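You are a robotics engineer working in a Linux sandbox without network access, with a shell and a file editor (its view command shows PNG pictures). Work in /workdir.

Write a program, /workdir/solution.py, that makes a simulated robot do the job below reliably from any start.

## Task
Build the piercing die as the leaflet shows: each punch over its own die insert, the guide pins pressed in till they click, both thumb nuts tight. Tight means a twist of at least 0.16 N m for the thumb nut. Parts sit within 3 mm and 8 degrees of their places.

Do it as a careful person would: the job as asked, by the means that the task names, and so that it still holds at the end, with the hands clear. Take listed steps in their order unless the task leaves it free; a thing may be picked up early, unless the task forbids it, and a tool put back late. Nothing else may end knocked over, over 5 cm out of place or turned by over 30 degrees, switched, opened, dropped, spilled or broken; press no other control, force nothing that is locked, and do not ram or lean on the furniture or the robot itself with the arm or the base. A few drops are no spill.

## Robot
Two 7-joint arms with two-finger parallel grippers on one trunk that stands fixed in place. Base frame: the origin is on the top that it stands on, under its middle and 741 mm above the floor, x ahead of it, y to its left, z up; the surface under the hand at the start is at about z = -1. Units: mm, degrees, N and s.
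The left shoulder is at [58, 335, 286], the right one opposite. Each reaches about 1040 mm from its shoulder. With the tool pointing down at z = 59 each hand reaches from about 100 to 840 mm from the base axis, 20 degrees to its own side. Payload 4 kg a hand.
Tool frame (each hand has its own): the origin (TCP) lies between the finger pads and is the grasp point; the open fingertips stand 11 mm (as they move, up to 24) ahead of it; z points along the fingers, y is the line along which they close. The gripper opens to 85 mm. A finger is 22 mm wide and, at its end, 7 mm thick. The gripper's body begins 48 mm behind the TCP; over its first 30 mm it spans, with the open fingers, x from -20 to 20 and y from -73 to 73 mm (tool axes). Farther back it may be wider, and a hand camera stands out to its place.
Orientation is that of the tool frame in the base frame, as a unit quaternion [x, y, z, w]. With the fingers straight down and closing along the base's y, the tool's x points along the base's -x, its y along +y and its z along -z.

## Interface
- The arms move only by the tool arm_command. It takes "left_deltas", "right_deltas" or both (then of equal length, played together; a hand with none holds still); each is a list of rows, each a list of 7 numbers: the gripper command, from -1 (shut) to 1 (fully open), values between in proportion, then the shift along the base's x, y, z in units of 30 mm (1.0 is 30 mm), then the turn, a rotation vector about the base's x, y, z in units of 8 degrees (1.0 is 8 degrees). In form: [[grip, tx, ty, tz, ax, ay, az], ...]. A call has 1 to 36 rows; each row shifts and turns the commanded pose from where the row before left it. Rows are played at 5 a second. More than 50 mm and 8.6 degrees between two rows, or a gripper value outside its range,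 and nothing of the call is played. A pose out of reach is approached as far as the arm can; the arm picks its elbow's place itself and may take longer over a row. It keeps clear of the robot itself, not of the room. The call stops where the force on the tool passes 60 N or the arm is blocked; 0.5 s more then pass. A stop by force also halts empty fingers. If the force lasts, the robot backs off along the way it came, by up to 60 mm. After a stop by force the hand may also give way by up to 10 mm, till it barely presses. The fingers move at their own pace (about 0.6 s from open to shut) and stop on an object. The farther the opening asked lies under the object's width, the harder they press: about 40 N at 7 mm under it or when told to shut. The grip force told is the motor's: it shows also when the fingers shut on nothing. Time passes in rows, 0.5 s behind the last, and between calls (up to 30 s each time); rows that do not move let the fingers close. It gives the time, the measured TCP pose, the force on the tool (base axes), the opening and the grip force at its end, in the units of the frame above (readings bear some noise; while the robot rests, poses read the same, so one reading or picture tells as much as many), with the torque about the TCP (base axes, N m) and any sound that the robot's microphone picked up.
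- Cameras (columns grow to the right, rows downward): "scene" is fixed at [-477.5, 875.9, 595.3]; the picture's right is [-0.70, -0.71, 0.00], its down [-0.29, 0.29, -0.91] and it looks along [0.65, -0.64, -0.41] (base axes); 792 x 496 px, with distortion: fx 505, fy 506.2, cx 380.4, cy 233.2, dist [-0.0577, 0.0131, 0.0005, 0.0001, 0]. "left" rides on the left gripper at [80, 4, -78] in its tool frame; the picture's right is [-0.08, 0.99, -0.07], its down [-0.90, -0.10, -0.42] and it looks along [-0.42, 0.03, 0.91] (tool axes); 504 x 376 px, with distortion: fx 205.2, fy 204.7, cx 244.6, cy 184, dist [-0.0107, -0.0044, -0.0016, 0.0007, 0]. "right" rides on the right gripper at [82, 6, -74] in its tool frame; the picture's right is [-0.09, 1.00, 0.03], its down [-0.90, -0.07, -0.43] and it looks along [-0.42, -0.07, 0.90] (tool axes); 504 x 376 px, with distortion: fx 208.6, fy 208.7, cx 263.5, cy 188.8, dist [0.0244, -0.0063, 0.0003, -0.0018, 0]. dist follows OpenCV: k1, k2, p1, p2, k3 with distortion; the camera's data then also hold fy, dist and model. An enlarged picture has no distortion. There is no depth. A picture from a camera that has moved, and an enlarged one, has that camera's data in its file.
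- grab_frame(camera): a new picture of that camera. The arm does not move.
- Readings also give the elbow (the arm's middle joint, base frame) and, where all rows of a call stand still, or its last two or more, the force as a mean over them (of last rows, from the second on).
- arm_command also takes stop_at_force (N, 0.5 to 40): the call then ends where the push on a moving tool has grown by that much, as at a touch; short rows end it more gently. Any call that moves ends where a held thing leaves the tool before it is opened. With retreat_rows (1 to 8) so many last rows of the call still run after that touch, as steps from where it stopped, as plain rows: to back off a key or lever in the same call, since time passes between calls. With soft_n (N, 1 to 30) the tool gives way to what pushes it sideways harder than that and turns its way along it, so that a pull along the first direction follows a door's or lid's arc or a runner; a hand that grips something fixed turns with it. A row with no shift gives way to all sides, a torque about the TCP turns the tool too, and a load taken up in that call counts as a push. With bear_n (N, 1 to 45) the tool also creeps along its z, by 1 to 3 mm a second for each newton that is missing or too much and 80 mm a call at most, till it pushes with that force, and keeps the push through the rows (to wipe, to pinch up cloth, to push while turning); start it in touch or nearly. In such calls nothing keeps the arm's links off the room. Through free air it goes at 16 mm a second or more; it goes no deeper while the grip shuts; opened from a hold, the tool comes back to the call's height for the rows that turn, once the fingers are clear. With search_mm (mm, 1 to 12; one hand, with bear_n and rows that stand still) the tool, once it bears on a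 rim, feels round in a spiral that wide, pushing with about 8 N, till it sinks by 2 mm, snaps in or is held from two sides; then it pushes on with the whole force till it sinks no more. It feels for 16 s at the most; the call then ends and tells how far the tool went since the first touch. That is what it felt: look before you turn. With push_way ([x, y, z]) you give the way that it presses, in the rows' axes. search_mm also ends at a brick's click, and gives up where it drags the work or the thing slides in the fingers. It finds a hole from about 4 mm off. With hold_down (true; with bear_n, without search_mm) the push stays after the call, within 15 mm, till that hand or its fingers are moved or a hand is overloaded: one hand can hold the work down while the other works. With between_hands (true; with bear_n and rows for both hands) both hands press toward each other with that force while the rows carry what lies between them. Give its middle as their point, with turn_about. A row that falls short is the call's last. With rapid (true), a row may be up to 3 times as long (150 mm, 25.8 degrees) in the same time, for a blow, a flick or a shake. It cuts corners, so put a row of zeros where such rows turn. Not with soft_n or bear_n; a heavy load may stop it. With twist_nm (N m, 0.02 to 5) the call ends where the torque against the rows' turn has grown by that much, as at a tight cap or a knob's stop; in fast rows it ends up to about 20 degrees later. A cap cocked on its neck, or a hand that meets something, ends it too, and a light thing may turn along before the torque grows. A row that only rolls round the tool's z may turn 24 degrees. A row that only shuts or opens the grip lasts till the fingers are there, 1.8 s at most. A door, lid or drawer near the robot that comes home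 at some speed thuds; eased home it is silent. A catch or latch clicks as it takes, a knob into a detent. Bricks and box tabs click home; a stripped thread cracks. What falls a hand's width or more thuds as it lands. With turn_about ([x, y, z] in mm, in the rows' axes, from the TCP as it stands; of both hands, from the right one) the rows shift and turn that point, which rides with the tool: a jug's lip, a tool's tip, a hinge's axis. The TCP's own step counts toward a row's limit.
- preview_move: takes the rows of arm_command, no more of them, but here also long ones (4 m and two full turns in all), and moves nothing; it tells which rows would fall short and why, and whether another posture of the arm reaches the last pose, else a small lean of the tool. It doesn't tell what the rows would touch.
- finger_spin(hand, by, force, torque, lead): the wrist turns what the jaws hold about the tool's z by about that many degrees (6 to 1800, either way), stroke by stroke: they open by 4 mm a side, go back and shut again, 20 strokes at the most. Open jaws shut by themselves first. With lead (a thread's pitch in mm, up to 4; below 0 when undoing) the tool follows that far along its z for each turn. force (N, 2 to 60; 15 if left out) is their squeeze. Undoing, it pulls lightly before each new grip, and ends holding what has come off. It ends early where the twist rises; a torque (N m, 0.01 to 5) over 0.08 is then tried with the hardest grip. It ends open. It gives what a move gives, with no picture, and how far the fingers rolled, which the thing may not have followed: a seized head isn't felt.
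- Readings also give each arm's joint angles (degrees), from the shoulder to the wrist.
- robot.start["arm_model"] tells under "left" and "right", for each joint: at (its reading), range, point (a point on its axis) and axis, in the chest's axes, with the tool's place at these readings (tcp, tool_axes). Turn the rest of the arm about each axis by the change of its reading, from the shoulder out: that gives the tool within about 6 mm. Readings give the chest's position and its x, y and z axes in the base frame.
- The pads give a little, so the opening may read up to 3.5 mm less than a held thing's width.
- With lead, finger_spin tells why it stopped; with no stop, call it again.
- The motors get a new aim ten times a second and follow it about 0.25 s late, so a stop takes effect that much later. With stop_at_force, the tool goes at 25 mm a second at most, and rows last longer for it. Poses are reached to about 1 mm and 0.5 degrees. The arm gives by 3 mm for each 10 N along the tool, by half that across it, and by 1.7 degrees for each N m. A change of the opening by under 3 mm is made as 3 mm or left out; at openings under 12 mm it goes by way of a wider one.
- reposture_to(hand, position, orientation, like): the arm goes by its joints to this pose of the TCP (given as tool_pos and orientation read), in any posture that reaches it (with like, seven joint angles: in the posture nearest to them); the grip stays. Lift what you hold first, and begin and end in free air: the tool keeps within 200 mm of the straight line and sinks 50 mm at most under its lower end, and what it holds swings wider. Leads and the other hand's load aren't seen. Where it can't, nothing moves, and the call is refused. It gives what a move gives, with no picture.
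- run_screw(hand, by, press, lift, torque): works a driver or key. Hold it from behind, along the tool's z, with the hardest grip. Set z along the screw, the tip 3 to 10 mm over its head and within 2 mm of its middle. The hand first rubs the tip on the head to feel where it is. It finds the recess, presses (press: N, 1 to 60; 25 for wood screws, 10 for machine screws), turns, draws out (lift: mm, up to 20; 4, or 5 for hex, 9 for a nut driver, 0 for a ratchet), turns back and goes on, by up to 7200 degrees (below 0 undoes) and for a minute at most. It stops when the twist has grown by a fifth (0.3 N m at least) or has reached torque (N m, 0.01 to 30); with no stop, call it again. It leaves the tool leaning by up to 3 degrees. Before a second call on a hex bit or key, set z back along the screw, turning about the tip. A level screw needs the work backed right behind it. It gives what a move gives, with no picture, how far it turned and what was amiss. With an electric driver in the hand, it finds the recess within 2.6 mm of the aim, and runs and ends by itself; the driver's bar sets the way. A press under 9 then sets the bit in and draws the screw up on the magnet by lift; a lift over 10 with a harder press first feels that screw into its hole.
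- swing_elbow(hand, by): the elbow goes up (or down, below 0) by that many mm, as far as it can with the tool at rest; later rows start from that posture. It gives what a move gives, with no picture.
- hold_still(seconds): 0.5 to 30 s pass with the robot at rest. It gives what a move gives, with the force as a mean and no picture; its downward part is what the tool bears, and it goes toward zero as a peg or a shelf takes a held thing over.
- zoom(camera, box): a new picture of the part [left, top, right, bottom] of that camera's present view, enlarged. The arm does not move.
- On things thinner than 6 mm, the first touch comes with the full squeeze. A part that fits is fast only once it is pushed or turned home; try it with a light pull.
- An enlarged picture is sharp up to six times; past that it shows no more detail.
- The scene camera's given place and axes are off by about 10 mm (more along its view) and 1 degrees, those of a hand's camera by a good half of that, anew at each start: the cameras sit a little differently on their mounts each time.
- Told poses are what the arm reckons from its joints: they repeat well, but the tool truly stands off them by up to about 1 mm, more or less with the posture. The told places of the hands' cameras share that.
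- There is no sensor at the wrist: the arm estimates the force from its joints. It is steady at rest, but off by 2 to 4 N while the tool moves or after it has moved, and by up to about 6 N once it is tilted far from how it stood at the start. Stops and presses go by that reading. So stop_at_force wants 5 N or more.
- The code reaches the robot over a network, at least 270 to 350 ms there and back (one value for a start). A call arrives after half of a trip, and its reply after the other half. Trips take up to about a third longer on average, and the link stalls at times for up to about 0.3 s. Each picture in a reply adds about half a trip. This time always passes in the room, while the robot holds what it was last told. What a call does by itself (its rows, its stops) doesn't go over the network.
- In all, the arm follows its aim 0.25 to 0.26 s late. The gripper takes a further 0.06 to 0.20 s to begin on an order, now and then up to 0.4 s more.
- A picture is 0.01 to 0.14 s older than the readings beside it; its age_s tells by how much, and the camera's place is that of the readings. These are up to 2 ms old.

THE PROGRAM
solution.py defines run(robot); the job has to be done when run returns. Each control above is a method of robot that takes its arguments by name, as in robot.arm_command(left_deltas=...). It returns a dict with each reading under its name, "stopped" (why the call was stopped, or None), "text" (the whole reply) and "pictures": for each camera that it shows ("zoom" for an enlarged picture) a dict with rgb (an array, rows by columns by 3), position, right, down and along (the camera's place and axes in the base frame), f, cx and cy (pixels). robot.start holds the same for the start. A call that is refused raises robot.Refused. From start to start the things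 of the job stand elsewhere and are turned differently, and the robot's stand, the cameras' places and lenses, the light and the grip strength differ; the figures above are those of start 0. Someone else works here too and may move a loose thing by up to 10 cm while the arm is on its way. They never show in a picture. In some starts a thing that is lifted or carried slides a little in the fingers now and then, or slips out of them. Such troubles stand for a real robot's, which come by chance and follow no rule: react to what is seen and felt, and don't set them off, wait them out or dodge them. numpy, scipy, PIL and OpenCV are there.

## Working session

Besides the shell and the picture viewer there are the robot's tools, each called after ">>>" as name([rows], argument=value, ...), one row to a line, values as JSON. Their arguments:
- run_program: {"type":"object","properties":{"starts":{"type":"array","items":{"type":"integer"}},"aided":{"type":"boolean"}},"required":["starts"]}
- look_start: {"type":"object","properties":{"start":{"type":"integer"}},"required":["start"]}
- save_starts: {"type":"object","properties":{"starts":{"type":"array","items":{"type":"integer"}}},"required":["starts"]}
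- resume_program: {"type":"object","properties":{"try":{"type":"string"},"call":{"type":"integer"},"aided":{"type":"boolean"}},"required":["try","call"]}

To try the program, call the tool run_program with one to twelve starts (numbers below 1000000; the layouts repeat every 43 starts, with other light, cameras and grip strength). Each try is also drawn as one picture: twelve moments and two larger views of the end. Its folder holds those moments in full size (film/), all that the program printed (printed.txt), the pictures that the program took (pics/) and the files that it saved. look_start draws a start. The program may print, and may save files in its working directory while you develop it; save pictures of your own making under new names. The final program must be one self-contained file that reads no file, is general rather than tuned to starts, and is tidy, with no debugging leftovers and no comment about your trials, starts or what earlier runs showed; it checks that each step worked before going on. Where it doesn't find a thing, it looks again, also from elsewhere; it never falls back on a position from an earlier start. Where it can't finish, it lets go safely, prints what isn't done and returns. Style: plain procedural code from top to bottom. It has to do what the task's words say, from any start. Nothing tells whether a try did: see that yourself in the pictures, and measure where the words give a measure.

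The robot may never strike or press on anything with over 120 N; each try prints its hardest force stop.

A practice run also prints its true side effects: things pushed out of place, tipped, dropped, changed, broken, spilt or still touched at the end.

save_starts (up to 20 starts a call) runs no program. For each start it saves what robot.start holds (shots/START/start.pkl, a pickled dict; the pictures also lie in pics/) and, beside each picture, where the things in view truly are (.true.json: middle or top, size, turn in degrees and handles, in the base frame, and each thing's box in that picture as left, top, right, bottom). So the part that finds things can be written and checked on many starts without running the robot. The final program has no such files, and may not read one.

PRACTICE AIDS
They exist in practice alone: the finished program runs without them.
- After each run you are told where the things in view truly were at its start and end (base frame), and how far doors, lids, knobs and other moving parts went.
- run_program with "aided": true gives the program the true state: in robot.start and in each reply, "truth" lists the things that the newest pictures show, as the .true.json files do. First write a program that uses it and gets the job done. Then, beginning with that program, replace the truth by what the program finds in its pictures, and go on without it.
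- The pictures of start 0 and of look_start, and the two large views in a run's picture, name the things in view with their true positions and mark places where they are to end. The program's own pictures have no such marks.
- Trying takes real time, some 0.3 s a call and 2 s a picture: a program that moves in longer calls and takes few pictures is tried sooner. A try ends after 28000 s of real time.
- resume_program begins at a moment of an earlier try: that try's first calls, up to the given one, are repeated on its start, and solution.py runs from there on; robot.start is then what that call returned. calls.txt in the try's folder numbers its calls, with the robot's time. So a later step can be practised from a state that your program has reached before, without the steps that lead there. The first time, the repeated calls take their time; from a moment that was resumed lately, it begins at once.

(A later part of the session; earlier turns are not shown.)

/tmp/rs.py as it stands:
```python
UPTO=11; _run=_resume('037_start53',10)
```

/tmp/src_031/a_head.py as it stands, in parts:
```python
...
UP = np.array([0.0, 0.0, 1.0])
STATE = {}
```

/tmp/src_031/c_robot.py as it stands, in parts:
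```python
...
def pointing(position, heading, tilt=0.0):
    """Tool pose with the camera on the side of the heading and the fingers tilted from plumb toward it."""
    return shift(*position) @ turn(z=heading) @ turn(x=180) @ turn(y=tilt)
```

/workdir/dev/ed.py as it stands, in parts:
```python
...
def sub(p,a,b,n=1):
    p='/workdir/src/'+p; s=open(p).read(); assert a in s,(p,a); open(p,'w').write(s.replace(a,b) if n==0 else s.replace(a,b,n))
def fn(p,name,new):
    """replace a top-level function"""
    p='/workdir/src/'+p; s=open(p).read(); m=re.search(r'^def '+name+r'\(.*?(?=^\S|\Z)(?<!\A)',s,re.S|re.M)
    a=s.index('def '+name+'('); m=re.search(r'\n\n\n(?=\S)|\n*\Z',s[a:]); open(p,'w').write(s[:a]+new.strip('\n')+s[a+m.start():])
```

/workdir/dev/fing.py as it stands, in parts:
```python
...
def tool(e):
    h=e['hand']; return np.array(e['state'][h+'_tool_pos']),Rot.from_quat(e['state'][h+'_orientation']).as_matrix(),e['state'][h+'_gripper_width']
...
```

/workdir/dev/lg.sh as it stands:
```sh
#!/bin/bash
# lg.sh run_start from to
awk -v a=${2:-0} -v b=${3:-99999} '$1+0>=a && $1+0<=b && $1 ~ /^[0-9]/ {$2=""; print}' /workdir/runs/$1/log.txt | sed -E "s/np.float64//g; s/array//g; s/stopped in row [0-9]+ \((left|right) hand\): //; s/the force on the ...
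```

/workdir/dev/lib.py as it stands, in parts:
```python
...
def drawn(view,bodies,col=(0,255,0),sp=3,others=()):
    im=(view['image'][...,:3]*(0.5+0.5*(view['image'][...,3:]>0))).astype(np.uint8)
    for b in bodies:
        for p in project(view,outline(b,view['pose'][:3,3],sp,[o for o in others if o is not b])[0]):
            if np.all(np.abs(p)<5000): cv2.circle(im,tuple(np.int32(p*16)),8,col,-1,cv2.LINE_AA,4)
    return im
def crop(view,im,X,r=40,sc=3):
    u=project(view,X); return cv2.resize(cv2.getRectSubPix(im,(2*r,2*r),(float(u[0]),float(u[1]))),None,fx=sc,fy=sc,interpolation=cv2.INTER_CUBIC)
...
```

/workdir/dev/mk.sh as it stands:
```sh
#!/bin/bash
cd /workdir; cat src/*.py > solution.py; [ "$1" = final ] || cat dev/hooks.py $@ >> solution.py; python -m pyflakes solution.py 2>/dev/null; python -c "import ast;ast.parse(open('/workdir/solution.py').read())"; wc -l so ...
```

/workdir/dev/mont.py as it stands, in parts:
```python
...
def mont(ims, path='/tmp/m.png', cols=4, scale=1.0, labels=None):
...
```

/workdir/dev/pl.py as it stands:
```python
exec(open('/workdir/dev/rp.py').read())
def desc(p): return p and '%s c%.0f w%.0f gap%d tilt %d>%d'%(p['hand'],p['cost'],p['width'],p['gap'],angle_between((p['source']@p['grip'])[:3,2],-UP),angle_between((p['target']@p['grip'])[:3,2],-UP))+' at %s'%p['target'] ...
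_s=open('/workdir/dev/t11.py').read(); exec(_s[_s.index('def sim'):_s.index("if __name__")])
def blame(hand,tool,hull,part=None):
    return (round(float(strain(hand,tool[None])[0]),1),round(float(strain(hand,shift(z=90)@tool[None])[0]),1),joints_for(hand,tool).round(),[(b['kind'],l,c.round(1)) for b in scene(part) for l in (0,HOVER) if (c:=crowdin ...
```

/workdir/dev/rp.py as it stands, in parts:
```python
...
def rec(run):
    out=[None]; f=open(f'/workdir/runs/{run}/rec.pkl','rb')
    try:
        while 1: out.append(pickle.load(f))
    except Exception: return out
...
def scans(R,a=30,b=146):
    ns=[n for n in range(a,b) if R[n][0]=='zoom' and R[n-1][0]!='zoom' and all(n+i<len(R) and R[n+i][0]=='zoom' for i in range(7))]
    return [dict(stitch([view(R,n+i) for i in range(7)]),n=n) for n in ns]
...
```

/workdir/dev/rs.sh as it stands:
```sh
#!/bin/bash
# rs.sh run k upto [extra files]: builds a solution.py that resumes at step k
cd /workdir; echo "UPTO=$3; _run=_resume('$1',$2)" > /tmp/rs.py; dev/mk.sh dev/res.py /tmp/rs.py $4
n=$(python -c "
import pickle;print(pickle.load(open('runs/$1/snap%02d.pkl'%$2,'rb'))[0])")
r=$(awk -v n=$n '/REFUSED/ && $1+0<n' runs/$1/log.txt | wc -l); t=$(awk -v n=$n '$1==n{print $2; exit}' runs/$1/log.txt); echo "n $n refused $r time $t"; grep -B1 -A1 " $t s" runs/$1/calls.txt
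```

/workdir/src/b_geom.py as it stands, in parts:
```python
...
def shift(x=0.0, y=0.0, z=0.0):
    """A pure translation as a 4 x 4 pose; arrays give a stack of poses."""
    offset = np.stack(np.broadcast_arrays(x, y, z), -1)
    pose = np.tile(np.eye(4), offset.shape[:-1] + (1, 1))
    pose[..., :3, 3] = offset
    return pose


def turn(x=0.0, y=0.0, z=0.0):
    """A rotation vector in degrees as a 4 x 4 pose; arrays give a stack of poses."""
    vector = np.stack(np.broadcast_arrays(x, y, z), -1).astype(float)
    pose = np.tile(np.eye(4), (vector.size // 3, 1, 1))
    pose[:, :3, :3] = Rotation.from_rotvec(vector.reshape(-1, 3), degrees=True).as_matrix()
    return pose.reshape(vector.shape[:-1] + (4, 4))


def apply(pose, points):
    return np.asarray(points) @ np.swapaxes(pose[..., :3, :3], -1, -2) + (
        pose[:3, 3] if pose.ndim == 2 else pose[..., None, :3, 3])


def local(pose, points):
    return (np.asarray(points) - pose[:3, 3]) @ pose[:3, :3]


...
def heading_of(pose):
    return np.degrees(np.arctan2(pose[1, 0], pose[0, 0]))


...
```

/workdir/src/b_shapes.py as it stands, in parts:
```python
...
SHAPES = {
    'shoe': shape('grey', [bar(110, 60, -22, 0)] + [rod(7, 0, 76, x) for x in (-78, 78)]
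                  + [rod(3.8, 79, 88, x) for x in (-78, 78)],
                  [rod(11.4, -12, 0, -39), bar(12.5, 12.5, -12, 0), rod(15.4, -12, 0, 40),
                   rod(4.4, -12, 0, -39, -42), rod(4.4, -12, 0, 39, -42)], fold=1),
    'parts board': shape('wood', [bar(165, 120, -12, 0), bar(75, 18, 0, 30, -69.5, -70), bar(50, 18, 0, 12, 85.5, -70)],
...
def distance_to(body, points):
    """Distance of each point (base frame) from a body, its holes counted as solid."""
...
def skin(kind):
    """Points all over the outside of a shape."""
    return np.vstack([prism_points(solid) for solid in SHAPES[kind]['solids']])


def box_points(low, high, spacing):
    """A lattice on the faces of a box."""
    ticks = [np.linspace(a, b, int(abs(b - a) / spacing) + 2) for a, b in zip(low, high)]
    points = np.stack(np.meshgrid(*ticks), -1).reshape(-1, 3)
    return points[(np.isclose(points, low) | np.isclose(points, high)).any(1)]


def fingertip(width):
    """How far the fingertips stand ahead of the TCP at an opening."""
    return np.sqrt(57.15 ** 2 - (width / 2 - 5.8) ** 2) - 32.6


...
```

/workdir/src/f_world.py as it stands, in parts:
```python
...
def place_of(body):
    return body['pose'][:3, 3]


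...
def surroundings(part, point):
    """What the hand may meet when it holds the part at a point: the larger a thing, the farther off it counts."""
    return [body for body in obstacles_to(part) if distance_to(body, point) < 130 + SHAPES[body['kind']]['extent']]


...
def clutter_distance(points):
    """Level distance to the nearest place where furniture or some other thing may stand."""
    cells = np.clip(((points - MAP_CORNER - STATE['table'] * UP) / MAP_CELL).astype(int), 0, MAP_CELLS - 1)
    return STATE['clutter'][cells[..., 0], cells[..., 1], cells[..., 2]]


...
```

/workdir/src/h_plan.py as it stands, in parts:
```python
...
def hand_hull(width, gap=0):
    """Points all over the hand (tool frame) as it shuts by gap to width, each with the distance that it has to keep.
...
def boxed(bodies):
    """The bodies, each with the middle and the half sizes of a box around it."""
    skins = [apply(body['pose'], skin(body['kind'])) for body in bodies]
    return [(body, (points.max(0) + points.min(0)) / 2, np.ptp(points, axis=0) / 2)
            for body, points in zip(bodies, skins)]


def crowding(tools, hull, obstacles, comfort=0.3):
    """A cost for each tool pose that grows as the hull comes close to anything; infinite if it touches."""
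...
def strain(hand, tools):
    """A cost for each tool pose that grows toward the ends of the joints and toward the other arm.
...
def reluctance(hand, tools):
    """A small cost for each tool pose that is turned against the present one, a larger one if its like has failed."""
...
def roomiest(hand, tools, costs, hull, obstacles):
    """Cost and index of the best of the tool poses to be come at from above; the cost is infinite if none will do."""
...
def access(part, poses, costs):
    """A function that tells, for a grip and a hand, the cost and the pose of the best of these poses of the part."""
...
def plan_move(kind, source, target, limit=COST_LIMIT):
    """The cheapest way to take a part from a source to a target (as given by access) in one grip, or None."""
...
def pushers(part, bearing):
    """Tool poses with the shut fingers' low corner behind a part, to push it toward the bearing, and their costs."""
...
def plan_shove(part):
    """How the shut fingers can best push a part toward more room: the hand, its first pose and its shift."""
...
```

```bash
cd /workdir; cat > /tmp/e.py <<'E'
exec(open('/workdir/dev/ed.py').read())
fn('h_plan.py','pushers','''def pushers(part, bearing):
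    """Tool poses with the shut fingers' low corner behind a part, to push it toward the bearing, and their costs."""
    frame = shift(*place_of(part)) @ turn(z=bearing)
    points = local(frame, apply(part['pose'], skin(part['kind'])))
    rear, _, low = points[np.abs(points[:, 1]) < 15].min(0)
    back, aside, high, heading, tilt = np.array(list(product((14, 22), (0, 5, -5, 9, -9, 13, -13), (0, 1),
                                                             range(0, 360, 30), (0, 25, -25, -38, 45, 55)))).T
    tips = (shift(rear - back, aside, np.where(high, -0.6 * low, low + 2 + 3 * (tilt != 0)))
            @ pointing((0, 0, 0), heading, tilt) @ shift(0.17 * tilt))
    touching = apply(frame @ shift(back - rear) @ tips, box_points((-9, -5, -2), (9, 5, -1), 5))
    costs = back / 4 + aside ** 2 / 10 + 8 * high + np.abs(tilt) / 20 + 3 * (heading % 90 > 0)
    return frame @ tips @ shift(z=-fingertip(0)), np.where(distance_to(part, touching).min(1) > 0, np.inf, costs)
''')
fn('h_plan.py','plan_shove','''def plan_shove(part):
    """How the shut fingers can best push a part toward more room: the hand, its first pose and its shift."""
    others, start, plans = surroundings(part, place_of(part)), place_of(part), []
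    tall = [body for body in others if SHAPES[body['kind']]['extent'] > 250]
    core, obstacles, hull = apply(part['pose'], 0.7 * skin(part['kind'])), boxed(others), hand_hull(0)
    for bearing in range(0, 360, 10):
        tools, costs = pushers(part, bearing)
        costs[np.isinf(crowding(tools, hull[:16], obstacles))] = np.inf
        for length in range(11, 100 if 'plate' in part['kind'] else 56, 11):
            tools, costs, way = tools[np.isfinite(costs)], costs[np.isfinite(costs)], length * turn(z=bearing)[:3, 0]
            if not len(tools) or min(distance_to(other, core + 0.8 * way).min() for other in others) == 0:
                break
            costs, end = costs + crowding(shift(*way) @ tools, hull, obstacles) / 2, start + 0.8 * way
            cornered = any(distance_to(body, end) < min(60, distance_to(body, start)) for body in tall)
            room = np.mean([min(distance_to(other, end + z * UP) for other in others) for z in (10, 80)])
            for hand in HANDS if length in (33, 55, 99) and clutter_distance(end) > 30 and not cornered else ():
                total = costs + strain(hand, shift(*way) @ tools) + reluctance(hand, tools) - room / 4 + length / 10
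                cost, index = roomiest(hand, tools, total, hull, obstacles + boxed([part]))
                plans.append((cost, hand, tools[index], way))
    plans = sorted((plan for plan in plans if np.isfinite(plan[0])), key=lambda plan: plan[0])
    for plan in plans[:24]:
        there = access(part, shift(*0.7 * plan[3]) @ part['pose'][None], [0])
        if plan_move(part['kind'], there, there, 50):
            return plan[1:]
    return plans[0][1:] if plans else (None, None, None)
''')
E
python /tmp/e.py; grep -n "def box_points" -A8 src/b_shapes.py; cat > /tmp/t7.py <<'E'
exec(open('/workdir/dev/pl.py').read())
for run,s in pickle.load(open('/workdir/dev/stuck.pkl','rb')).items():
    STATE.update(pickle.loads(s)); part=STATE['loose'][-1]; t=time.time(); h,tool,way=plan_shove(part)
    print(run,'%.0fs'%(time.time()-t),h,h and ((apply(tool,(0,0,fingertip(0)))-place_of(part)).round(),tool[:3,2].round(2),tool[:3,0].round(2),way.round()))
E
python /tmp/t7.py
```

```text
195:def box_points(low, high, spacing):
196-    """A lattice on the faces of a box."""
197-    ticks = [np.linspace(a, b, int(abs(b - a) / spacing) + 2) for a, b in zip(low, high)]
198-    points = np.stack(np.meshgrid(*ticks), -1).reshape(-1, 3)
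199-    return points[(np.isclose(points, low) | np.isclose(points, high)).any(1)]
200-
201-
202-def fingertip(width):
203-    """How far the fingertips stand ahead of the TCP at an opening."""
039_start60 45s left (array([-19., 109.,  -3.]), array([-0., -0., -1.]), array([ 0.17, -0.98,  0.  ]), array([ 17., -97.,   0.]))
039_start57 5s right (array([-25.,  -9.,  12.]), array([ 0.24, -0.66, -0.71]), array([ 0.24, -0.66,  0.71]), array([31., 11.,  0.]))
039_start61 1s None None
```

```bash
cd /workdir; cat > /tmp/t7.py <<'E'
exec(open('/workdir/dev/pl.py').read())
s=pickle.load(open('/workdir/dev/stuck.pkl','rb'))['039_start61']
STATE.update(pickle.loads(s)); part=STATE['loose'][-1]
others=surroundings(part, place_of(part)); core=apply(part['pose'], 0.7 * skin(part['kind']))
print([(o['kind'],distance_to(o,core).min(),distance_to(o,place_of(part)),heading_of(o['pose'])) for o in others], STATE['table'])
print(local(STATE['fixtures'][3]['pose'],[place_of(part),place_of(STATE['fixtures'][2])]), STATE['fixtures'][2]['pose'])
for b in range(0,360,10):
    tools,costs=pushers(part,b); n0=np.isfinite(costs).sum(); costs[np.isinf(crowding(tools, hand_hull(0)[:16], boxed(others)))]=np.inf
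    ok=np.isfinite(costs)
    if ok.any(): print(b,n0,ok.sum(),np.isfinite(crowding(tools[ok],hand_hull(0),boxed(others))).sum(),min(distance_to(o, core + 8.8*turn(z=b)[:3,0]).min() for o in others))
R=rec('039_start61'); V=scans(R,len(R)-120,len(R)); P=place_of(part)
mont([crop(V[j],drawn(V[j],STATE['fixtures'][2:]+[part]),P,68,3) for j in sorted(range(len(V)),key=lambda j:np.linalg.norm(place_of(V[j])-P))[:3:2]],cols=2)
E
python /tmp/t7.py
```

```text
[('post zone', np.float64(410.23931271528005), np.float64(416.9317127461681), np.float64(0.0)), ('arm base zone', np.float64(467.57381383009897), np.float64(473.552788394819), np.float64(0.0)), ('parts board', np.float64(271.19491231217944), np.float64(280.7123232048795), np.float64(6.530292048038466)), ('plate board', np.float64(179.6037771889001), np.float64(189.89241108991516), np.float64(11.962640210502881)), ('leaflet', np.float64(0.0), np.float64(4.936328298756349), np.float64(6.592453385968139)), ('leaflet foot', np.float64(0.0), np.float64(3.1477136108984887), np.float64(6.592453385968139)), ('shoe', np.float64(146.91222774154835), np.float64(152.04638367051115), np.float64(160.26938922161833))] -3.283527518485805
[[ -4.98 -61.41   7.  ]
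 [  0.     0.     7.1 ]] [[  0.5   -0.11  -0.86 497.77]
 [  0.06   0.99  -0.1   90.44]
 [  0.86  -0.     0.5    3.82]
 [  0.     0.     0.     1.  ]]
0 1852 1851 814 0.0
10 1832 1832 854 0.0
20 1796 1796 890 0.0
30 1720 1718 809 0.0
40 1636 1631 780 0.0
50 1534 1516 698 0.0
60 1490 1395 582 0.0
70 1468 1163 461 0.0
80 1450 828 268 0.0
90 1482 579 184 0.0
100 1524 310 75 0.0
110 1582 75 2 0.0
120 1656 87 0 1.0324678663675797
130 1760 140 0 2.360316410442312
140 1812 155 0 3.5568619001938644
150 1836 180 0 4.572746649396094
160 1842 201 0 5.371509630571881
170 1828 188 0 5.927054030261883
180 1852 211 0 6.231090149928637
190 1832 219 0 6.273168769643666
200 1796 180 0 6.051863847160529
210 1720 168 0 5.574728139925122
220 1636 155 0 4.852802949069345
230 1534 145 0 3.9017597486957647
240 1490 140 0 2.7586155995807653
250 1468 101 0 1.4644149717068724
260 1450 32 0 0.276272869329984
270 1482 176 20 0.0
280 1524 554 157 0.0
290 1582 871 259 0.0
300 1656 1222 429 0.0
310 1760 1523 566 0.0
320 1812 1706 690 0.0
330 1836 1783 744 0.0
340 1842 1820 747 0.0
350 1828 1817 830 0.0
```

View /tmp/m.png

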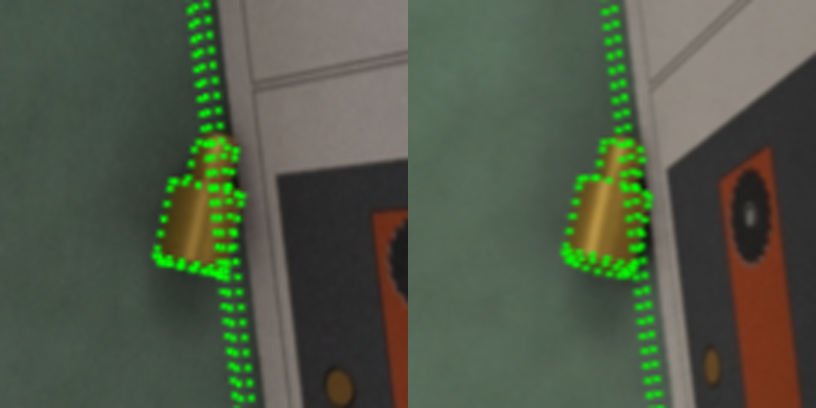

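```bash
cd /workdir; cat > /tmp/e.py <<'E'
exec(open('/workdir/dev/ed.py').read())
sub('h_plan.py','''            if not len(tools) or min(distance_to(other, core + 0.8 * way).min() for other in others) == 0:
''','''            if not len(tools) or any(runs_into(part, 0.8 * way, other) for other in others):
''')
sub('h_plan.py','''    core, obstacles, hull = apply(part['pose'], 0.7 * skin(part['kind'])), boxed(others), hand_hull(0)
''','''    obstacles, hull = boxed(others), hand_hull(0)
''')
sub('h_plan.py','''        costs[np.isinf(crowding(tools, hull[:16], obstacles))] = np.inf
''','''        for points in (hull[:16], hull[::8]):
            if (usable := np.isfinite(costs)).any():
                costs[usable] += crowding(tools[usable], points, obstacles + boxed([part])) / 2
        costs[np.argsort(costs)[150:]] = np.inf
''')
sub('h_plan.py','''def plan_shove(part):''','''def runs_into(part, way, other):
    """Whether a shift takes a part into another body, or farther into it than it seems to be already."""
    core = apply(part['pose'], 0.7 * skin(part['kind']))
    return (distance_to(other, core + way) == 0).sum() > 1.5 * (distance_to(other, core) == 0).sum()


def plan_shove(part):''')
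E
python /tmp/e.py; cat > /tmp/t7.py <<'E'
exec(open('/workdir/dev/pl.py').read())
for run,s in pickle.load(open('/workdir/dev/stuck.pkl','rb')).items():
    STATE.update(pickle.loads(s)); part=STATE['loose'][-1]; t=time.time(); h,tool,way=plan_shove(part)
    print(run,'%.0fs'%(time.time()-t),h,h and ((apply(tool,(0,0,fingertip(0)))-place_of(part)).round(),tool[:3,2].round(2),tool[:3,0].round(2),way.round()))
E
python /tmp/t7.py; cat dev/res.py; for r in 60 57 61; do echo == $r; grep -n "plan_shove" runs/039_start$r/log.txt | head -3 | cut -c1-200; done; grep -E "seek|missing|DROP|make_room|doubt" runs/039_start57/log.txt | awk '$1>2424' | cut -c1-120 | head -20;  grep -E "seek|missing|DROP|make_room|doubt" runs/039_start61/log.txt | awk '$1>409' | cut -c1-120 | head -12
```

```text
039_start60 11s left (array([-19., 109.,  -3.]), array([-0., -0., -1.]), array([ 0.17, -0.98,  0.  ]), array([ 17., -97.,   0.]))
039_start57 4s right (array([-25.,  -9.,  12.]), array([ 0.24, -0.66, -0.71]), array([ 0.24, -0.66,  0.71]), array([31., 11.,  0.]))
039_start61 5s left (array([  1., -27.,   6.]), array([ 0.53,  0.63, -0.57]), array([0.37, 0.44, 0.82]), array([-19.,  52.,   0.]))

# resume from a snapshot
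def _resume(run_name,k):
    def f(robot):
        cv2.setNumThreads(1)
        n,S=_pk.load(open(f'/workdir/runs/{run_name}/snap{k:02d}.pkl','rb')); STATE.update(clicks=0,unfound=0); STATE.update(S); STATE['robot']=robot; STATE['readings'].update(robot.start); _D['n']=n
        STATE['aim']={h:tool_pose(h) for h in HANDS}; STATE['grip']={h:opening(h) for h in HANDS}; STATE['busy']=max(HANDS,key=lambda h:np.linalg.norm((tool_pose(h)-neutral(h,60*SIDE[h]))[:3,3]))
        for step in STEPS[k:UPTO]: do_step(step)
    return f
== 60
918:1127 1992.9   plan_shove <holder plate [312.4 -236.4 -1.6 t0.0 h-74.7] m0.71/1990> -> (right [292.5 -348.6 21.5 t142.0 h-15.0] [ 9.1 33.8  0. ])  cpu10
944:1159 2046.7   plan_shove <holder plate [311.9 -236.4 -1.6 t0.0 h-74.7] m0.79/2976> -> (right [284.2 -352.3 22.2 t155.0 h-75.0] [ 9.1 33.8  0. ])  cpu14
970:1191 2103.0   plan_shove <holder plate [312.1 -236.5 -1.6 t0.0 h-74.7] m0.82/2976> -> (left [287.6 -347.5 19.7 t180.0 h-15.0] [ 9.1 33.8  0. ])  cpu14
== 57
933:1065 1962.4   plan_shove <collar [415.9 -46.3 26.4 t90.9 h-78.2] m0.55/345> -> (None None None)  cpu7
953:1091 2016.1   plan_shove <collar [415.7 -46.5 25.1 t91.0 h-79.0] m0.61/378> -> (None None None)  cpu7
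993:1215 2177.2   plan_shove <collar [415.8 -45.7 27.0 t90.0 h9.5] m0.58/525> -> (None None None)  cpu8
== 61
379: 470  851.4   plan_shove <guide pin [494.7 41.8 3.7 t90.0 h-28.6] m0.67/310> -> (left [477.1 61.9 23.3 t125.0 h30.0] [ -0. -35.   0.])  cpu10
412: 503  936.8   plan_shove <guide pin [499.9 28.9 3.7 t90.0 h167.6] m0.62/409> -> (None None None)  cpu4
442: 529 1002.2   plan_shove <guide pin [499.9 28.8 3.7 t90.0 h-12.0] m0.62/262> -> (None None None)  cpu4
2451 3701.4   find_parts (v2428 v2437 v2445) (collar) (267.1 -284.8) (627.1 155.2) 0.5 -> ([417.1 -44.8  23.5]) missing 
2475 3731.5   find_parts (v2453 v2461 v2469) (collar) (-25.3 -669.2) (334.7 -229.2) 0.5 -> () missing ['collar']
2573 3836.9   find_parts (v2478 v2486 v2494 v2502) (collar) (20 -804.3) (680 575.7) -> ([410.  -45.3  35.6]) missing ['c
2599 3883.9   find_parts (v2576 v2585 v2593) (collar) (230.0 -265.3) (590.0 174.7) 0.5 -> ([428.  -34.3  35.5]) missing 
2811 4093.0   find_parts (v2602 v2610 v2618 v2626) (collar) (-131.1 -804.4) (680 575.6) -> ([408.9 -30.4  35.6]) missing
2837 4141.8   find_parts (v2814 v2823 v2831) (collar) (228.9 -250.4) (588.9 189.6) 0.3 -> () missing []
2837 4141.8  < seek -> None  cpu69
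2837 4141.8  > seek 
2863 4205.7   find_parts (v2840 v2849 v2857) (collar) (235.7 -266.3) (595.7 173.7) 0.5 -> ([415.7 -47.3  23.4]) missing 
2961 4314.5   find_parts (v2866 v2874 v2882 v2890) (collar) (20 -804.2) (680 575.8) -> ([416.  -30.2  35.6]) missing ['c
2987 4362.9   find_parts (v2964 v2973 v2981) (collar) (236.0 -250.2) (596.0 189.8) 0.5 -> ([404.  -52.2  23.4] [428.  -5
3199 4571.8   find_parts (v2990 v2998 v3006 v3014) (collar) (-130.9 -804.4) (680 575.6) -> ([409.1 -30.4  35.6]) missing
3225 4616.7   find_parts (v3202 v3211 v3219) (collar) (229.1 -250.4) (589.1 189.6) 0.3 -> ([415.1 -43.4  35.3]) missing 
3225 4616.7  < seek -> None  cpu59
 443  829.9    DROP guide pin 9 [369.  59. 139.]
 446  834.8  > seek 
 470  851.4   find_parts (v448 v456 v464) (guide pin) (182.7 -145.3) (542.7 294.7) 0.5 -> () missing []
 470  851.4  < seek -> None  cpu2
 477  905.6  > seek 
 503  936.8   find_parts (v480 v488 v497) (guide pin) (314.7 -213.2) (674.7 226.8) 0.5 -> () missing []
 503  936.8  < seek -> None  cpu4
 503  936.8  > seek 
 529 1002.2   find_parts (v506 v514 v523) (guide pin) (319.9 -191.1) (679.9 248.9) 0.5 -> () missing []
 529 1002.2  < seek -> None  cpu4
 529 1002.2  > seek 
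 555 1067.7   find_parts (v532 v540 v549) (guide pin) (319.9 -191.2) (679.9 248.8) 0.5 -> ([499.9  24.8  16.7]) missing 
```

```bash
cd /workdir; for r in 60 57 61; do grep -c REFUSED runs/039_start$r/log.txt; done; grep -n " 1992.9 s" runs/039_start60/calls.txt; grep -n " 1962.4 s" runs/039_start57/calls.txt;  grep -n " 851.4 s" runs/039_start61/calls.txt; dev/rs.sh 039_start60 10 11
```

```text
1
3
0
1119:1119 1992.9 s reposture_to
1056:1056 1962.4 s reposture_to
463:463 851.4 s reposture_to
2091 solution.py
n 1086 refused 1 time 1938.2
1082 1936.4 s arm_command
1083 1938.2 s arm_command
1084 1938.5 s zoom
```

>>> resume_program(try="039_start60", call=1119)

```text
start 60: the program ran to its end; ended at 3318 s after 777 calls; force stops 0; side effects: none; picture: runs/040_start60/film.png
truly, at the start (base frame, mm): die shoe middle [215.0, -201.0, 49.0], turned -76.0 degrees; small round die insert middle [226.0, 217.0, 17.0], turned 32.0 degrees; small round piercing punch middle [246.0, 136.0, 32.0], turned 83.0 degrees; square die insert middle [527.0, 226.0, 17.0], turned 108.0 degrees; square piercing punch middle [359.0, -20.0, 20.0], turned 148.0 degrees; large round die insert middle [340.0, 95.0, 17.0], turned -85.0 degrees; large round piercing punch middle [381.0, 28.0, 32.0], turned -153.0 degrees; pillar spacer middle [173.0, 64.0, 2.0], turned -102.0 degrees; urethane spring middle [373.0, 241.0, 18.0], turned 86.0 degrees; pillar spacer middle [185.0, 166.0, 2.0], turned 25.0 degrees; urethane spring middle [345.0, 27.0, 18.0], turned -119.0 degrees; pillar collar middle [85.0, -604.0, 0.0], turned -15.0 degrees; stripper plate middle [284.0, -511.0, 18.0], turned 86.0 degrees; punch holder plate middle [422.0, -566.0, 19.0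], turned -95.0 degrees; backing plate middle [364.0, -553.0, 18.0], turned 83.0 degrees; guide pin middle [443.0, 232.0, 13.0], turned 25.0 degrees
truly, at the end (base frame, mm): die shoe middle [189.0, -124.0, 49.0], turned -74.0 degrees; small round die insert middle [178.0, -87.0, 15.0], turned 30.0 degrees; small round piercing punch middle [246.0, 136.0, 32.0], turned 83.0 degrees; square die insert middle [189.0, -124.0, 15.0], turned -164.0 degrees; square piercing punch middle [359.0, -20.0, 20.0], turned 148.0 degrees; large round die insert middle [200.0, -163.0, 15.0], turned -83.0 degrees; large round piercing punch middle [381.0, 28.0, 32.0], turned -153.0 degrees; pillar spacer middle [130.0, 108.0, 2.0], turned -100.0 degrees; urethane spring middle [373.0, 241.0, 18.0], turned 86.0 degrees; pillar collar middle [215.0, -411.0, 12.0], turned -148.0 degrees; pillar spacer middle [185.0, 166.0, 2.0], turned 25.0 degrees; urethane spring middle [167.0, -49.0, 46.0], turned -32.0 degrees; pillar collar middle [85.0, -604.0, 0.0], turned -15.0 degrees; stripper plate middle [189.0, -124.0, 30.0], turned -74.0 degrees; punch holder plate middle [189.0, -124.0, 58.0], turned -74.0 degrees; backing plate middle [364.0, -553.0, 18.0], turned 83.0 degrees
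step)
                               ~~~~~~~^^^^^^
  File "solution.py", line 2041, in g
    try: r=f(*a,**k)
           ~^^^^^^^^
  File "solution.py", line 1977, in do_step
    raise RuntimeError(f'the {kind} would not go into its place')
RuntimeError: the holder plate would not go into its place
```

```bash
cd /workdir; grep -E "seek|missing|shove|pick_up|fit_part|seen_in|review" runs/040_start60/log.txt | cut -c1-190 | head -50; grep -E "spacer" runs/039_start60/log.txt | grep -E "seen_in|fit_part|DROP" | cut -c1-200
```

```text
1086 1969.3  > fit_part <holder plate [422.2 -565.3 16.9 t0.0 h-95.1] m0.89/3303> (holder plate (0 0 54) 89) fn
1086 1969.3   > pick_up <holder plate [422.2 -565.3 16.9 t0.0 h-95.1] m0.89/3303> fn
1090 1983.6   < pick_up -> None  
1090 1983.6  < fit_part -> False  
1090 1983.6  > seek 
1115 2000.4   find_parts (v1093 v1101 v1109) (holder plate) (242.2 -785.3) (602.2 -345.3) 0.5 -> ([ 581.2 -782.3    1.3]) missing ['holder plate']
1139 2034.8   find_parts (v1117 v1125 v1133) (holder plate) (54.1 -495.9) (414.1 -55.9) 0.5 -> () missing []
1139 2034.8  < seek -> None  cpu14
1139 2034.8  > shove <holder plate [307.5 -232.6 -1.6 t0.0 h-79.1] m0.85/2591>
1139 2034.8   plan_shove <holder plate [307.5 -232.6 -1.6 t0.0 h-79.1] m0.85/2591> -> (left [288.5 -125.0 19.6 t180.0 h-80.0] [ 17.2 -97.5   0. ])  cpu9
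1148 2087.7  < shove -> True  cpu9
1148 2087.7  > seek 
1174 2111.0   find_parts (v1152 v1160 v1168) (holder plate) (144.7 -550.1) (504.7 -110.1) 0.5 -> () missing []
1174 2111.0  < seek -> None  cpu3
1174 2111.0  > fit_part <holder plate [322.8 -314.2 -0.5 t2.0 h-79.8] m0.76/3001> (holder plate (0 0 54) 89) fn
1174 2111.0   > pick_up <holder plate [322.8 -314.2 -0.5 t2.0 h-79.8] m0.76/3001> fn
1184 2133.0   < pick_up -> <plan right c17.9 w38 gap12 grip[6.5 -0.0 20.5 t155.0 h180.0] target[214.3 -200.4 69.4 t0.0 h-76.0]>  
1201 2156.9   seen_in_place (holder plate (0 0 54) 89) 0.1 -> None  
1201 2156.9  < fit_part -> False  cpu1
1201 2156.9  > seek 
1225 2177.4   find_parts (v1203 v1211 v1219) (holder plate) (34.3 -420.7) (394.3 19.3) 0.5 -> () missing []
1225 2177.4  < seek -> None  cpu5
1225 2177.4  > fit_part <holder plate [214.3 -200.3 59.8 t3.9 h-76.0] m0.79/1737> (holder plate (0 0 54) 89) fn
1225 2177.4   > pick_up <holder plate [214.3 -200.3 59.8 t3.9 h-76.0] m0.79/1737> fn
1236 2207.1   < pick_up -> None  
1236 2207.1  < fit_part -> False  
1236 2207.1  > seek 
1260 2230.2   find_parts (v1238 v1246 v1254) (holder plate) (34.3 -420.4) (394.3 19.6) 0.5 -> () missing []
1260 2230.2  < seek -> None  cpu6
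1260 2230.2  > fit_part <holder plate [214.2 -200.5 60.4 t4.3 h-75.7] m0.84/2458> (holder plate (0 0 54) 89) fn
1260 2230.2   > pick_up <holder plate [214.2 -200.5 60.4 t4.3 h-75.7] m0.84/2458> fn
1271 2261.7   < pick_up -> None  
1271 2261.7  < fit_part -> False  
1271 2261.7  > seek 
1295 2281.7   find_parts (v1273 v1281 v1289) (holder plate) (34.0 -420.1) (394.0 19.9) 0.5 -> () missing []
1295 2281.7  < seek -> None  cpu6
1295 2281.7  > fit_part <holder plate [213.7 -200.6 60.5 t3.9 h-75.8] m0.81/2464> (holder plate (0 0 54) 89) fn
1295 2281.7   > pick_up <holder plate [213.7 -200.6 60.5 t3.9 h-75.8] m0.81/2464> fn
1306 2319.4   < pick_up -> <plan left c32.9 w38 gap12 grip[6.5 -0.0 16.5 t168.0 h0.0] target[213.9 -200.6 69.7 t0.0 h-75.8]>  
1310 2326.3  < fit_part -> False  cpu1
1310 2326.3  > seek 
1335 2356.3   find_parts (v1313 v1321 v1329) (holder plate) (29.5 -406.7) (389.5 33.3) 0.5 -> () missing []
1335 2356.3  < seek -> None  cpu6
1335 2356.3  > fit_part <holder plate [204.9 -168.3 59.9 t3.8 h-75.4] m0.81/2475> (holder plate (0 0 54) 89) fn
1335 2356.3   > pick_up <holder plate [204.9 -168.3 59.9 t3.8 h-75.4] m0.81/2475> fn
1344 2382.2   < pick_up -> <plan right c18.4 w38 gap12 grip[-6.5 -0.0 16.5 t155.0 h180.0] target[204.7 -168.3 69.5 t0.0 h-75.4]>  
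1356 2397.9   seen_in_place (holder plate (0 0 54) 89) 0.1 -> None  
1356 2397.9  < fit_part -> False  cpu2
1356 2397.9  > seek 
1380 2414.9   find_parts (v1358 v1366 v1374) (holder plate) (24.4 -388.8) (384.4 51.2) 0.5 -> () missing []
 529 1010.2  > fit_part <spacer [172.1 64.6 1.2 t0.0 h0.4] m0.67/816> (spacer (-78 0 8) 89) fn
 556 1066.4   seen_in_place (spacer (-78 0 8) 89) 1.0 -> <spacer [-77.9 0.1 8.2 t0.4 h0.0] m0.89/195>  
 556 1066.4  > fit_part <spacer [183.7 166.4 1.3 t0.0 h-0.3] m0.73/733> (spacer (78 0 8) 89) fn
 604 1159.4    DROP spacer 26 [425. -93. 173.]
 652 1246.5  > fit_part <spacer [420.3 -99.7 5.5 t90.0 h23.8] m0.84/160> (spacer (78 0 8) 89) fn
 667 1289.0    DROP spacer 26 [ 250. -282.  173.]
 694 1312.2  > fit_part <spacer [327.0 -264.0 1.3 t0.0 h-0.4] m0.70/624> (spacer (78 0 8) 89) fn
 707 1344.5    DROP spacer 24 [ 250. -279.  207.]
 747 1407.7    DROP spacer 22 [ 409. -146.  121.]
 794 1479.1  > fit_part <spacer [420.3 -100.1 5.5 t90.1 h-27.8] m0.89/163> (spacer (78 0 8) 89) fn
 825 1540.8   seen_in_place (spacer (78 0 8) 89) 1.8 -> <spacer [78.1 -0.0 8.1 t0.2 h0.0] m0.91/195>  
```

View /workdir/runs/040_start60/film.png

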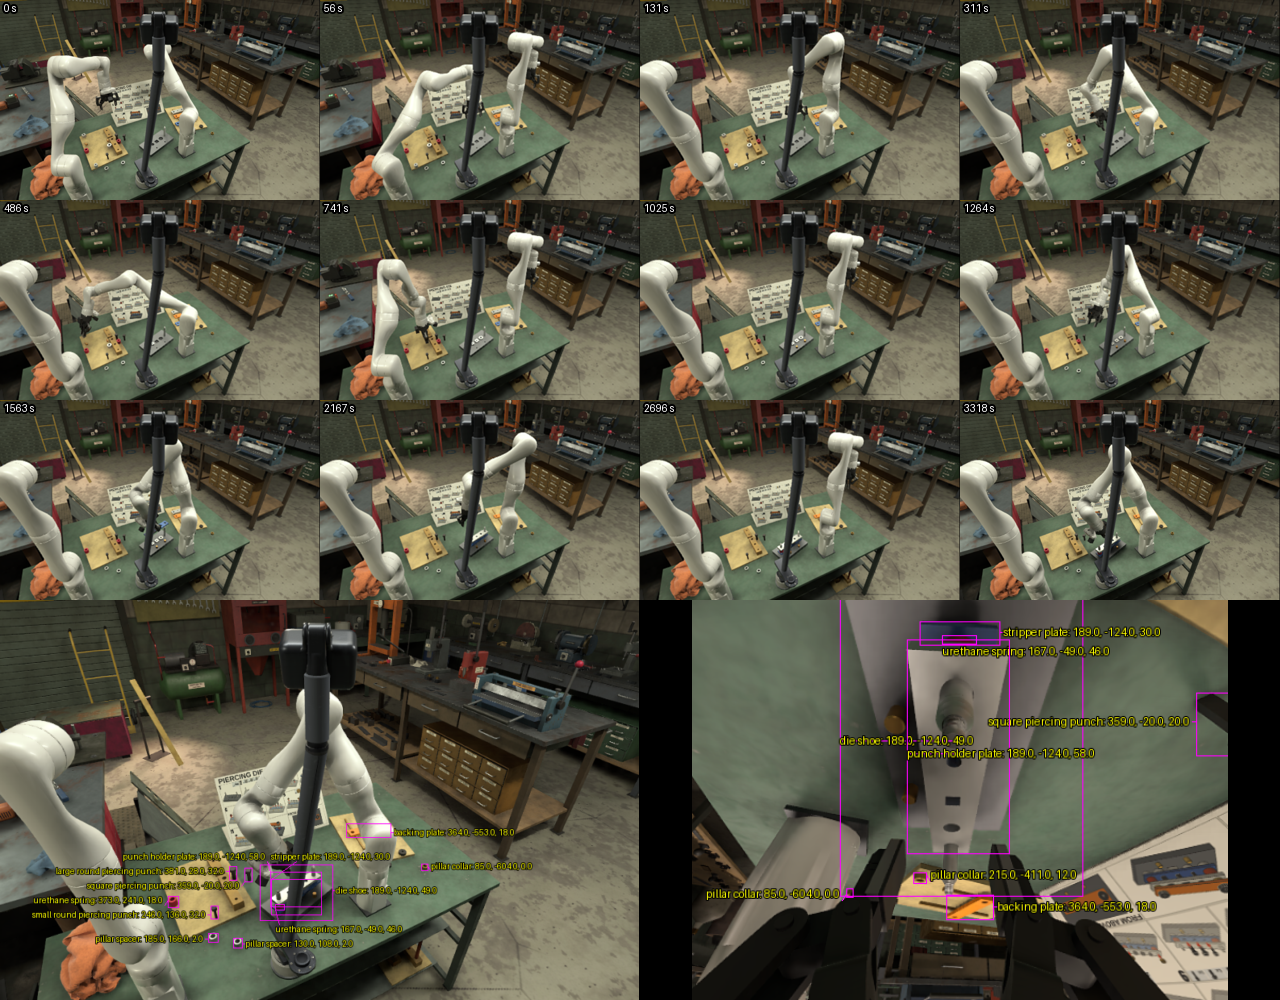

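```bash
cd /workdir; W=230 dev/lg.sh 040_start60 1226 1237;  W=230 dev/lg.sh 040_start60 1299 1312; grep "locate_shoe" runs/040_start60/log.txt | awk '{print $1,$(NF-5),$(NF-4)}' | tr '\n' ';'
```

```text
1228 recheck (v1228) -> True <holder plate [214.3 -200.4 59.8 t4.2 h-76.0] m0.92/654>
1230 . arm {saf8} [212.3 -194.8 74.4] F [-2.2 -0.1 0.5] w 49.5
1231 recheck (v1228 v1231) -> True <holder plate [214.3 -200.4 59.8 t4.2 h-76.0] m0.87/1155>
1234 . arm {} [212.2 -194.6 116.1] F [-1.2 0.9 -0.9] w 0.0 the held thing left the tool
1236 < pick_up -> None
1236 < fit_part -> False
1236 > seek
1300 recheck (v1300) -> True <holder plate [213.6 -200.5 60.1 t3.7 h-75.9] m0.93/701>
1302 . arm {saf8} [211.8 -192.0 75.6] F [-1.0 0.6 1.3] w 49.9
1303 recheck (v1300 v1303) -> True <holder plate [213.5 -200.5 60.0 t3.7 h-75.9] m0.91/1269>
1306 . arm {} [208.5 -181.2 76.7] F [-0.4 0.4 -0.5] w 38.1 the arm was blocked
1306 < pick_up -> <plan left c32.9 w38 gap12 grip[6.5 -0.0 16.5 t168.0 h0.0] target[213.9 -200.6 69.7 h-75.8]>
1307 . arm {} [200.6 -153.5 81.1] F [-1.4 -3.1 -23.6] w 38.1 the arm was blocked
1308 . rep {} [207.7 -179.0 141.9] F [-1.2 -0.5 0.6] w 0.0 stopped (left hand): the held thing left the tool
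1308 travel left [211.5 -191.2 149.7 t168.0 h-75.8] -> False
1308 < line_up -> False
1308 > put_down left ([213.6 -200.5 60.1 t3.7 h-75.9])
1310 < put_down -> None
1310 < fit_part -> False cpu1
1310 > seek
1115 [212.7 -200.9;1139 [214.4 -200.3;1174 [214.3 -200.4;1189 [214.3 -200.4;1191 [214.0 -200.6;1195 [214.2 -200.0;1200 [214.3 -199.9;1225 [214.7 -200.2;1260 [214.3 -200.5;1295 [213.8 -200.6;1335 [204.7 -168.3;1347 [204.1 -168.4;1350 [204.1 -168.4;1355 [204.4 -168.4;1380 [204.6 -168.3;1415 [204.3 -168.7;1454 [204.8 -168.6;1493 [195.9 -140.4;1531 [196.1 -140.6;1543 [195.1 -137.6;1546 [194.1 -134.5;1551 [193.9 -133.2;1576 [194.0 -133.4;1611 [192.9 -134.2;1647 [193.7 -134.4;1685 [193.8 -134.8;1697 [192.8 -131.8;1700 [191.7 -128.2;1705 [191.9 -128.7;1730 [191.9 -128.9;1765 [191.6 -128.9;1800 [190.1 -129.8;1838 [190.5 -130.4;1850 [190.0 -129.5;1853 [188.4 -124.4;1856 [186.7 -121.8;1862 [188.4 -123.3;
```

```bash
cd /workdir; dev/rs.sh 039_start61 4 5
```

```text
2091 solution.py
n 409 refused 0 time 747.3
406 745.5 s arm_command
407 747.3 s arm_command
408 747.7 s zoom
```

>>> resume_program(try="039_start61", call=496)

```text
start 61: the program ran to its end; ended at 7294 s after 4479 calls; force stops 0; side effects: none; picture: runs/041_start61/film.png
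truly, at the start (base frame, mm): die shoe middle [242.0, 82.0, 52.0], turned 160.0 degrees; small round die insert middle [156.0, 349.0, 20.0], turned 81.0 degrees; small round piercing punch middle [175.0, 405.0, 36.0], turned 15.0 degrees; square die insert middle [277.0, 250.0, 8.0], turned 179.0 degrees; square piercing punch middle [217.0, 410.0, 36.0], turned 60.0 degrees; large round die insert middle [340.0, 397.0, 20.0], turned 30.0 degrees; large round piercing punch middle [346.0, 324.0, 36.0], turned -92.0 degrees; pillar spacer middle [194.0, 253.0, 9.0], turned -43.0 degrees; urethane spring middle [427.0, 524.0, 22.0], turned -159.0 degrees; pillar collar middle [174.0, -267.0, 4.0], turned 157.0 degrees; pillar spacer middle [89.0, 421.0, 5.0], turned 30.0 degrees; urethane spring middle [472.0, 332.0, 22.0], turned -60.0 degrees; stripper plate middle [478.0, -307.0, 21.0], turned -82.0 degrees; punch holder plate middle [405.0, -295.0, 22.0], turned 96.0 degrees; backing plate middle [334.0, -326.0, 21.0], turned -92.0 degrees; guide pin middle [396.0, 476.0, 16.0], turned 27.0 degrees
truly, at the end (base frame, mm): die shoe middle [242.0, 82.0, 52.0], turned 160.0 degrees; small round piercing punch middle [175.0, 405.0, 36.0], turned 15.0 degrees; square die insert middle [242.0, 82.0, 18.0], turned 160.0 degrees; square piercing punch middle [217.0, 410.0, 36.0], turned 60.0 degrees; large round die insert middle [205.0, 95.0, 19.0], turned -30.0 degrees; large round piercing punch middle [346.0, 324.0, 36.0], turned -92.0 degrees; pillar spacer middle [194.0, 253.0, 9.0], turned -43.0 degrees; urethane spring middle [427.0, 524.0, 22.0], turned -159.0 degrees; pillar collar middle [174.0, -267.0, 4.0], turned 157.0 degrees; pillar spacer middle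 [89.0, 421.0, 5.0], turned 30.0 degrees; urethane spring middle [472.0, 332.0, 22.0], turned -60.0 degrees; stripper plate middle [478.0, -307.0, 21.0], turned -82.0 degrees; punch holder plate middle [405.0, -295.0, 22.0], turned 96.0 degrees; backing plate middle [334.0, -326.0, 21.0], turned -92.0 degrees; guide pin middle [293.0, 108.0, 22.0], turned 2.0 degrees; thumb nut middle [195.0, -389.0, 4.0], turned -15.0 degrees
ep(step)
                               ~~~~~~~^^^^^^
  File "solution.py", line 2041, in g
    try: r=f(*a,**k)
           ~^^^^^^^^
  File "solution.py", line 1977, in do_step
    raise RuntimeError(f'the {kind} would not go into its place')
RuntimeError: the guide pin would not go into its place
```

```bash
cd /workdir; grep -E "shove|pick_up ->|fit_part|seen_in|set_aside" runs/041_start61/log.txt | cut -c1-190 | head -50; dev/rs.sh 039_start57 15 16; grep -E "do_step|DROP" runs/039_start57/log.txt | cut -c1-100 | tail -12
```

```text
 409  936.8  > set_aside <guide pin [349.6 527.3 17.9 t92.6 h53.4] m0.65/559> fn 47.9
 414  960.7   < pick_up -> None  
 414  960.7  < set_aside -> True  cpu7
 488 1052.2  > set_aside <guide pin [500.2 28.5 3.7 t90.0 h167.0] m0.68/393> fn
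 488 1052.2  < set_aside -> False  cpu16
 488 1052.2  > shove <guide pin [500.2 28.5 3.7 t90.0 h167.0] m0.68/393>
 488 1052.2   plan_shove <guide pin [500.2 28.5 3.7 t90.0 h167.0] m0.68/393> -> (left [488.5 -14.1 23.3 t125.0 h50.0] [-18.8  51.7   0. ])  cpu5
 496 1115.7  < shove -> True  cpu5
 521 1135.8  > set_aside <guide pin [499.7 39.6 8.8 t90.0 h167.7] m0.56/469> fn
 521 1135.8  < set_aside -> False  cpu18
 521 1135.8  > shove <guide pin [499.7 39.6 8.8 t90.0 h167.7] m0.56/469>
 521 1135.8   plan_shove <guide pin [499.7 39.6 8.8 t90.0 h167.7] m0.56/469> -> (right [488.3 15.7 29.3 t135.0 h-40.0] [-18.8  51.7   0. ])  cpu6
 529 1200.5  < shove -> True  cpu6
 555 1226.9  > set_aside <guide pin [498.4 51.8 8.3 t89.7 h-103.8] m0.57/307> fn
 555 1226.9  < set_aside -> False  cpu18
 555 1226.9  > shove <guide pin [498.4 51.8 8.3 t89.7 h-103.8] m0.57/307>
 555 1226.9   plan_shove <guide pin [498.4 51.8 8.3 t89.7 h-103.8] m0.57/307> -> (left [484.9 69.1 34.1 t125.0 h50.0] [ -9.6 -54.2   0. ])  cpu6
 562 1283.2  < shove -> True  cpu6
 588 1314.5  > set_aside <guide pin [498.0 51.2 3.7 t90.0 h165.9] m0.67/244> fn
 588 1314.5  < set_aside -> False  cpu18
 588 1314.5  > shove <guide pin [498.0 51.2 3.7 t90.0 h165.9] m0.67/244>
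 588 1314.5   plan_shove <guide pin [498.0 51.2 3.7 t90.0 h165.9] m0.67/244> -> (left [486.3 8.7 23.3 t125.0 h50.0] [-18.8  51.7   0. ])  cpu5
 596 1381.7  < shove -> True  cpu5
 621 1402.2  > set_aside <guide pin [497.4 61.4 8.2 t90.9 h75.6] m0.56/303> fn
 621 1402.2  < set_aside -> False  cpu19
 621 1402.2  > shove <guide pin [497.4 61.4 8.2 t90.9 h75.6] m0.56/303>
 621 1402.2   plan_shove <guide pin [497.4 61.4 8.2 t90.9 h75.6] m0.56/303> -> (right [475.8 96.3 27.6 t125.0 h-30.0] [ -0. -33.   0.])  cpu7
 629 1468.0  < shove -> True  cpu7
 656 1503.0  > set_aside <guide pin [497.5 60.4 3.7 t90.0 h167.3] m0.67/237> fn
 656 1503.0  < set_aside -> False  cpu20
 656 1503.0  > shove <guide pin [497.5 60.4 3.7 t90.0 h167.3] m0.67/237>
 656 1503.0   plan_shove <guide pin [497.5 60.4 3.7 t90.0 h167.3] m0.67/237> -> (left [486.3 20.6 24.8 t142.0 h-110.0] [-5.7 32.5  0. ])  cpu6
 664 1569.2  < shove -> True  cpu6
 689 1592.4  > set_aside <guide pin [494.9 82.8 6.9 t107.1 h67.4] m0.57/300> fn
 689 1592.4  < set_aside -> False  cpu20
 689 1592.4  > shove <guide pin [494.9 82.8 6.9 t107.1 h67.4] m0.57/300>
 689 1592.4   plan_shove <guide pin [494.9 82.8 6.9 t107.1 h67.4] m0.57/300> -> (left [483.0 40.6 23.0 t125.0 h50.0] [-18.8  51.7   0. ])  cpu6
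 696 1654.7  < shove -> True  cpu6
 721 1679.3  > set_aside <guide pin [493.8 92.7 4.3 t90.0 h76.9] m0.70/255> fn
 721 1679.3  < set_aside -> False  cpu21
 721 1679.3  > shove <guide pin [493.8 92.7 4.3 t90.0 h76.9] m0.70/255>
 721 1679.3   plan_shove <guide pin [493.8 92.7 4.3 t90.0 h76.9] m0.70/255> -> (left [482.1 50.1 23.9 t125.0 h50.0] [-18.8  51.7   0. ])  cpu6
 728 1741.2  < shove -> True  cpu6
1120 2207.4  > set_aside <guide pin [494.2 102.5 9.7 t88.7 h-103.3] m0.55/237> fn
1120 2207.4  < set_aside -> False  cpu21
1120 2207.4  > shove <guide pin [494.2 102.5 9.7 t88.7 h-103.3] m0.55/237>
1120 2207.4   plan_shove <guide pin [494.2 102.5 9.7 t88.7 h-103.3] m0.55/237> -> (left [480.7 119.7 35.5 t125.0 h50.0] [ -9.6 -54.2   0. ])  cpu6
1127 2265.2  < shove -> True  cpu6
1521 2735.6  > set_aside <guide pin [494.2 102.2 9.7 t90.0 h-13.1] m0.58/283> fn
1521 2735.6  < set_aside -> False  cpu21
2091 solution.py
n 2424 refused 3 time 3668.4
2418 3666.6 s arm_command
2419 3668.4 s arm_command
2420 3668.7 s zoom
 831 1555.4 > do_step (small punch (-39 0 44.5) 59)
 856 1611.7 < do_step -> None  cpu4
 856 1611.7 > do_step (square punch (0 0 44.5) 59)
 870 1636.8    DROP square punch 13 [458.  89. 164.]
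 933 1721.2 < do_step -> None  cpu4
 933 1721.2 > do_step (large punch (40 0 44.5) 59)
 945 1742.5    DROP large punch 14 [394.  62. 205.]
1021 1889.0 < do_step -> None  cpu22
1021 1889.0 > do_step (collar (-78 0 65.2) 89)
1036 1927.6    DROP collar 25 [436. -64. 244.]
2424 3668.4 < do_step -> None  cpu317
2424 3668.4 > do_step (collar (78 0 65.2) 89)
```

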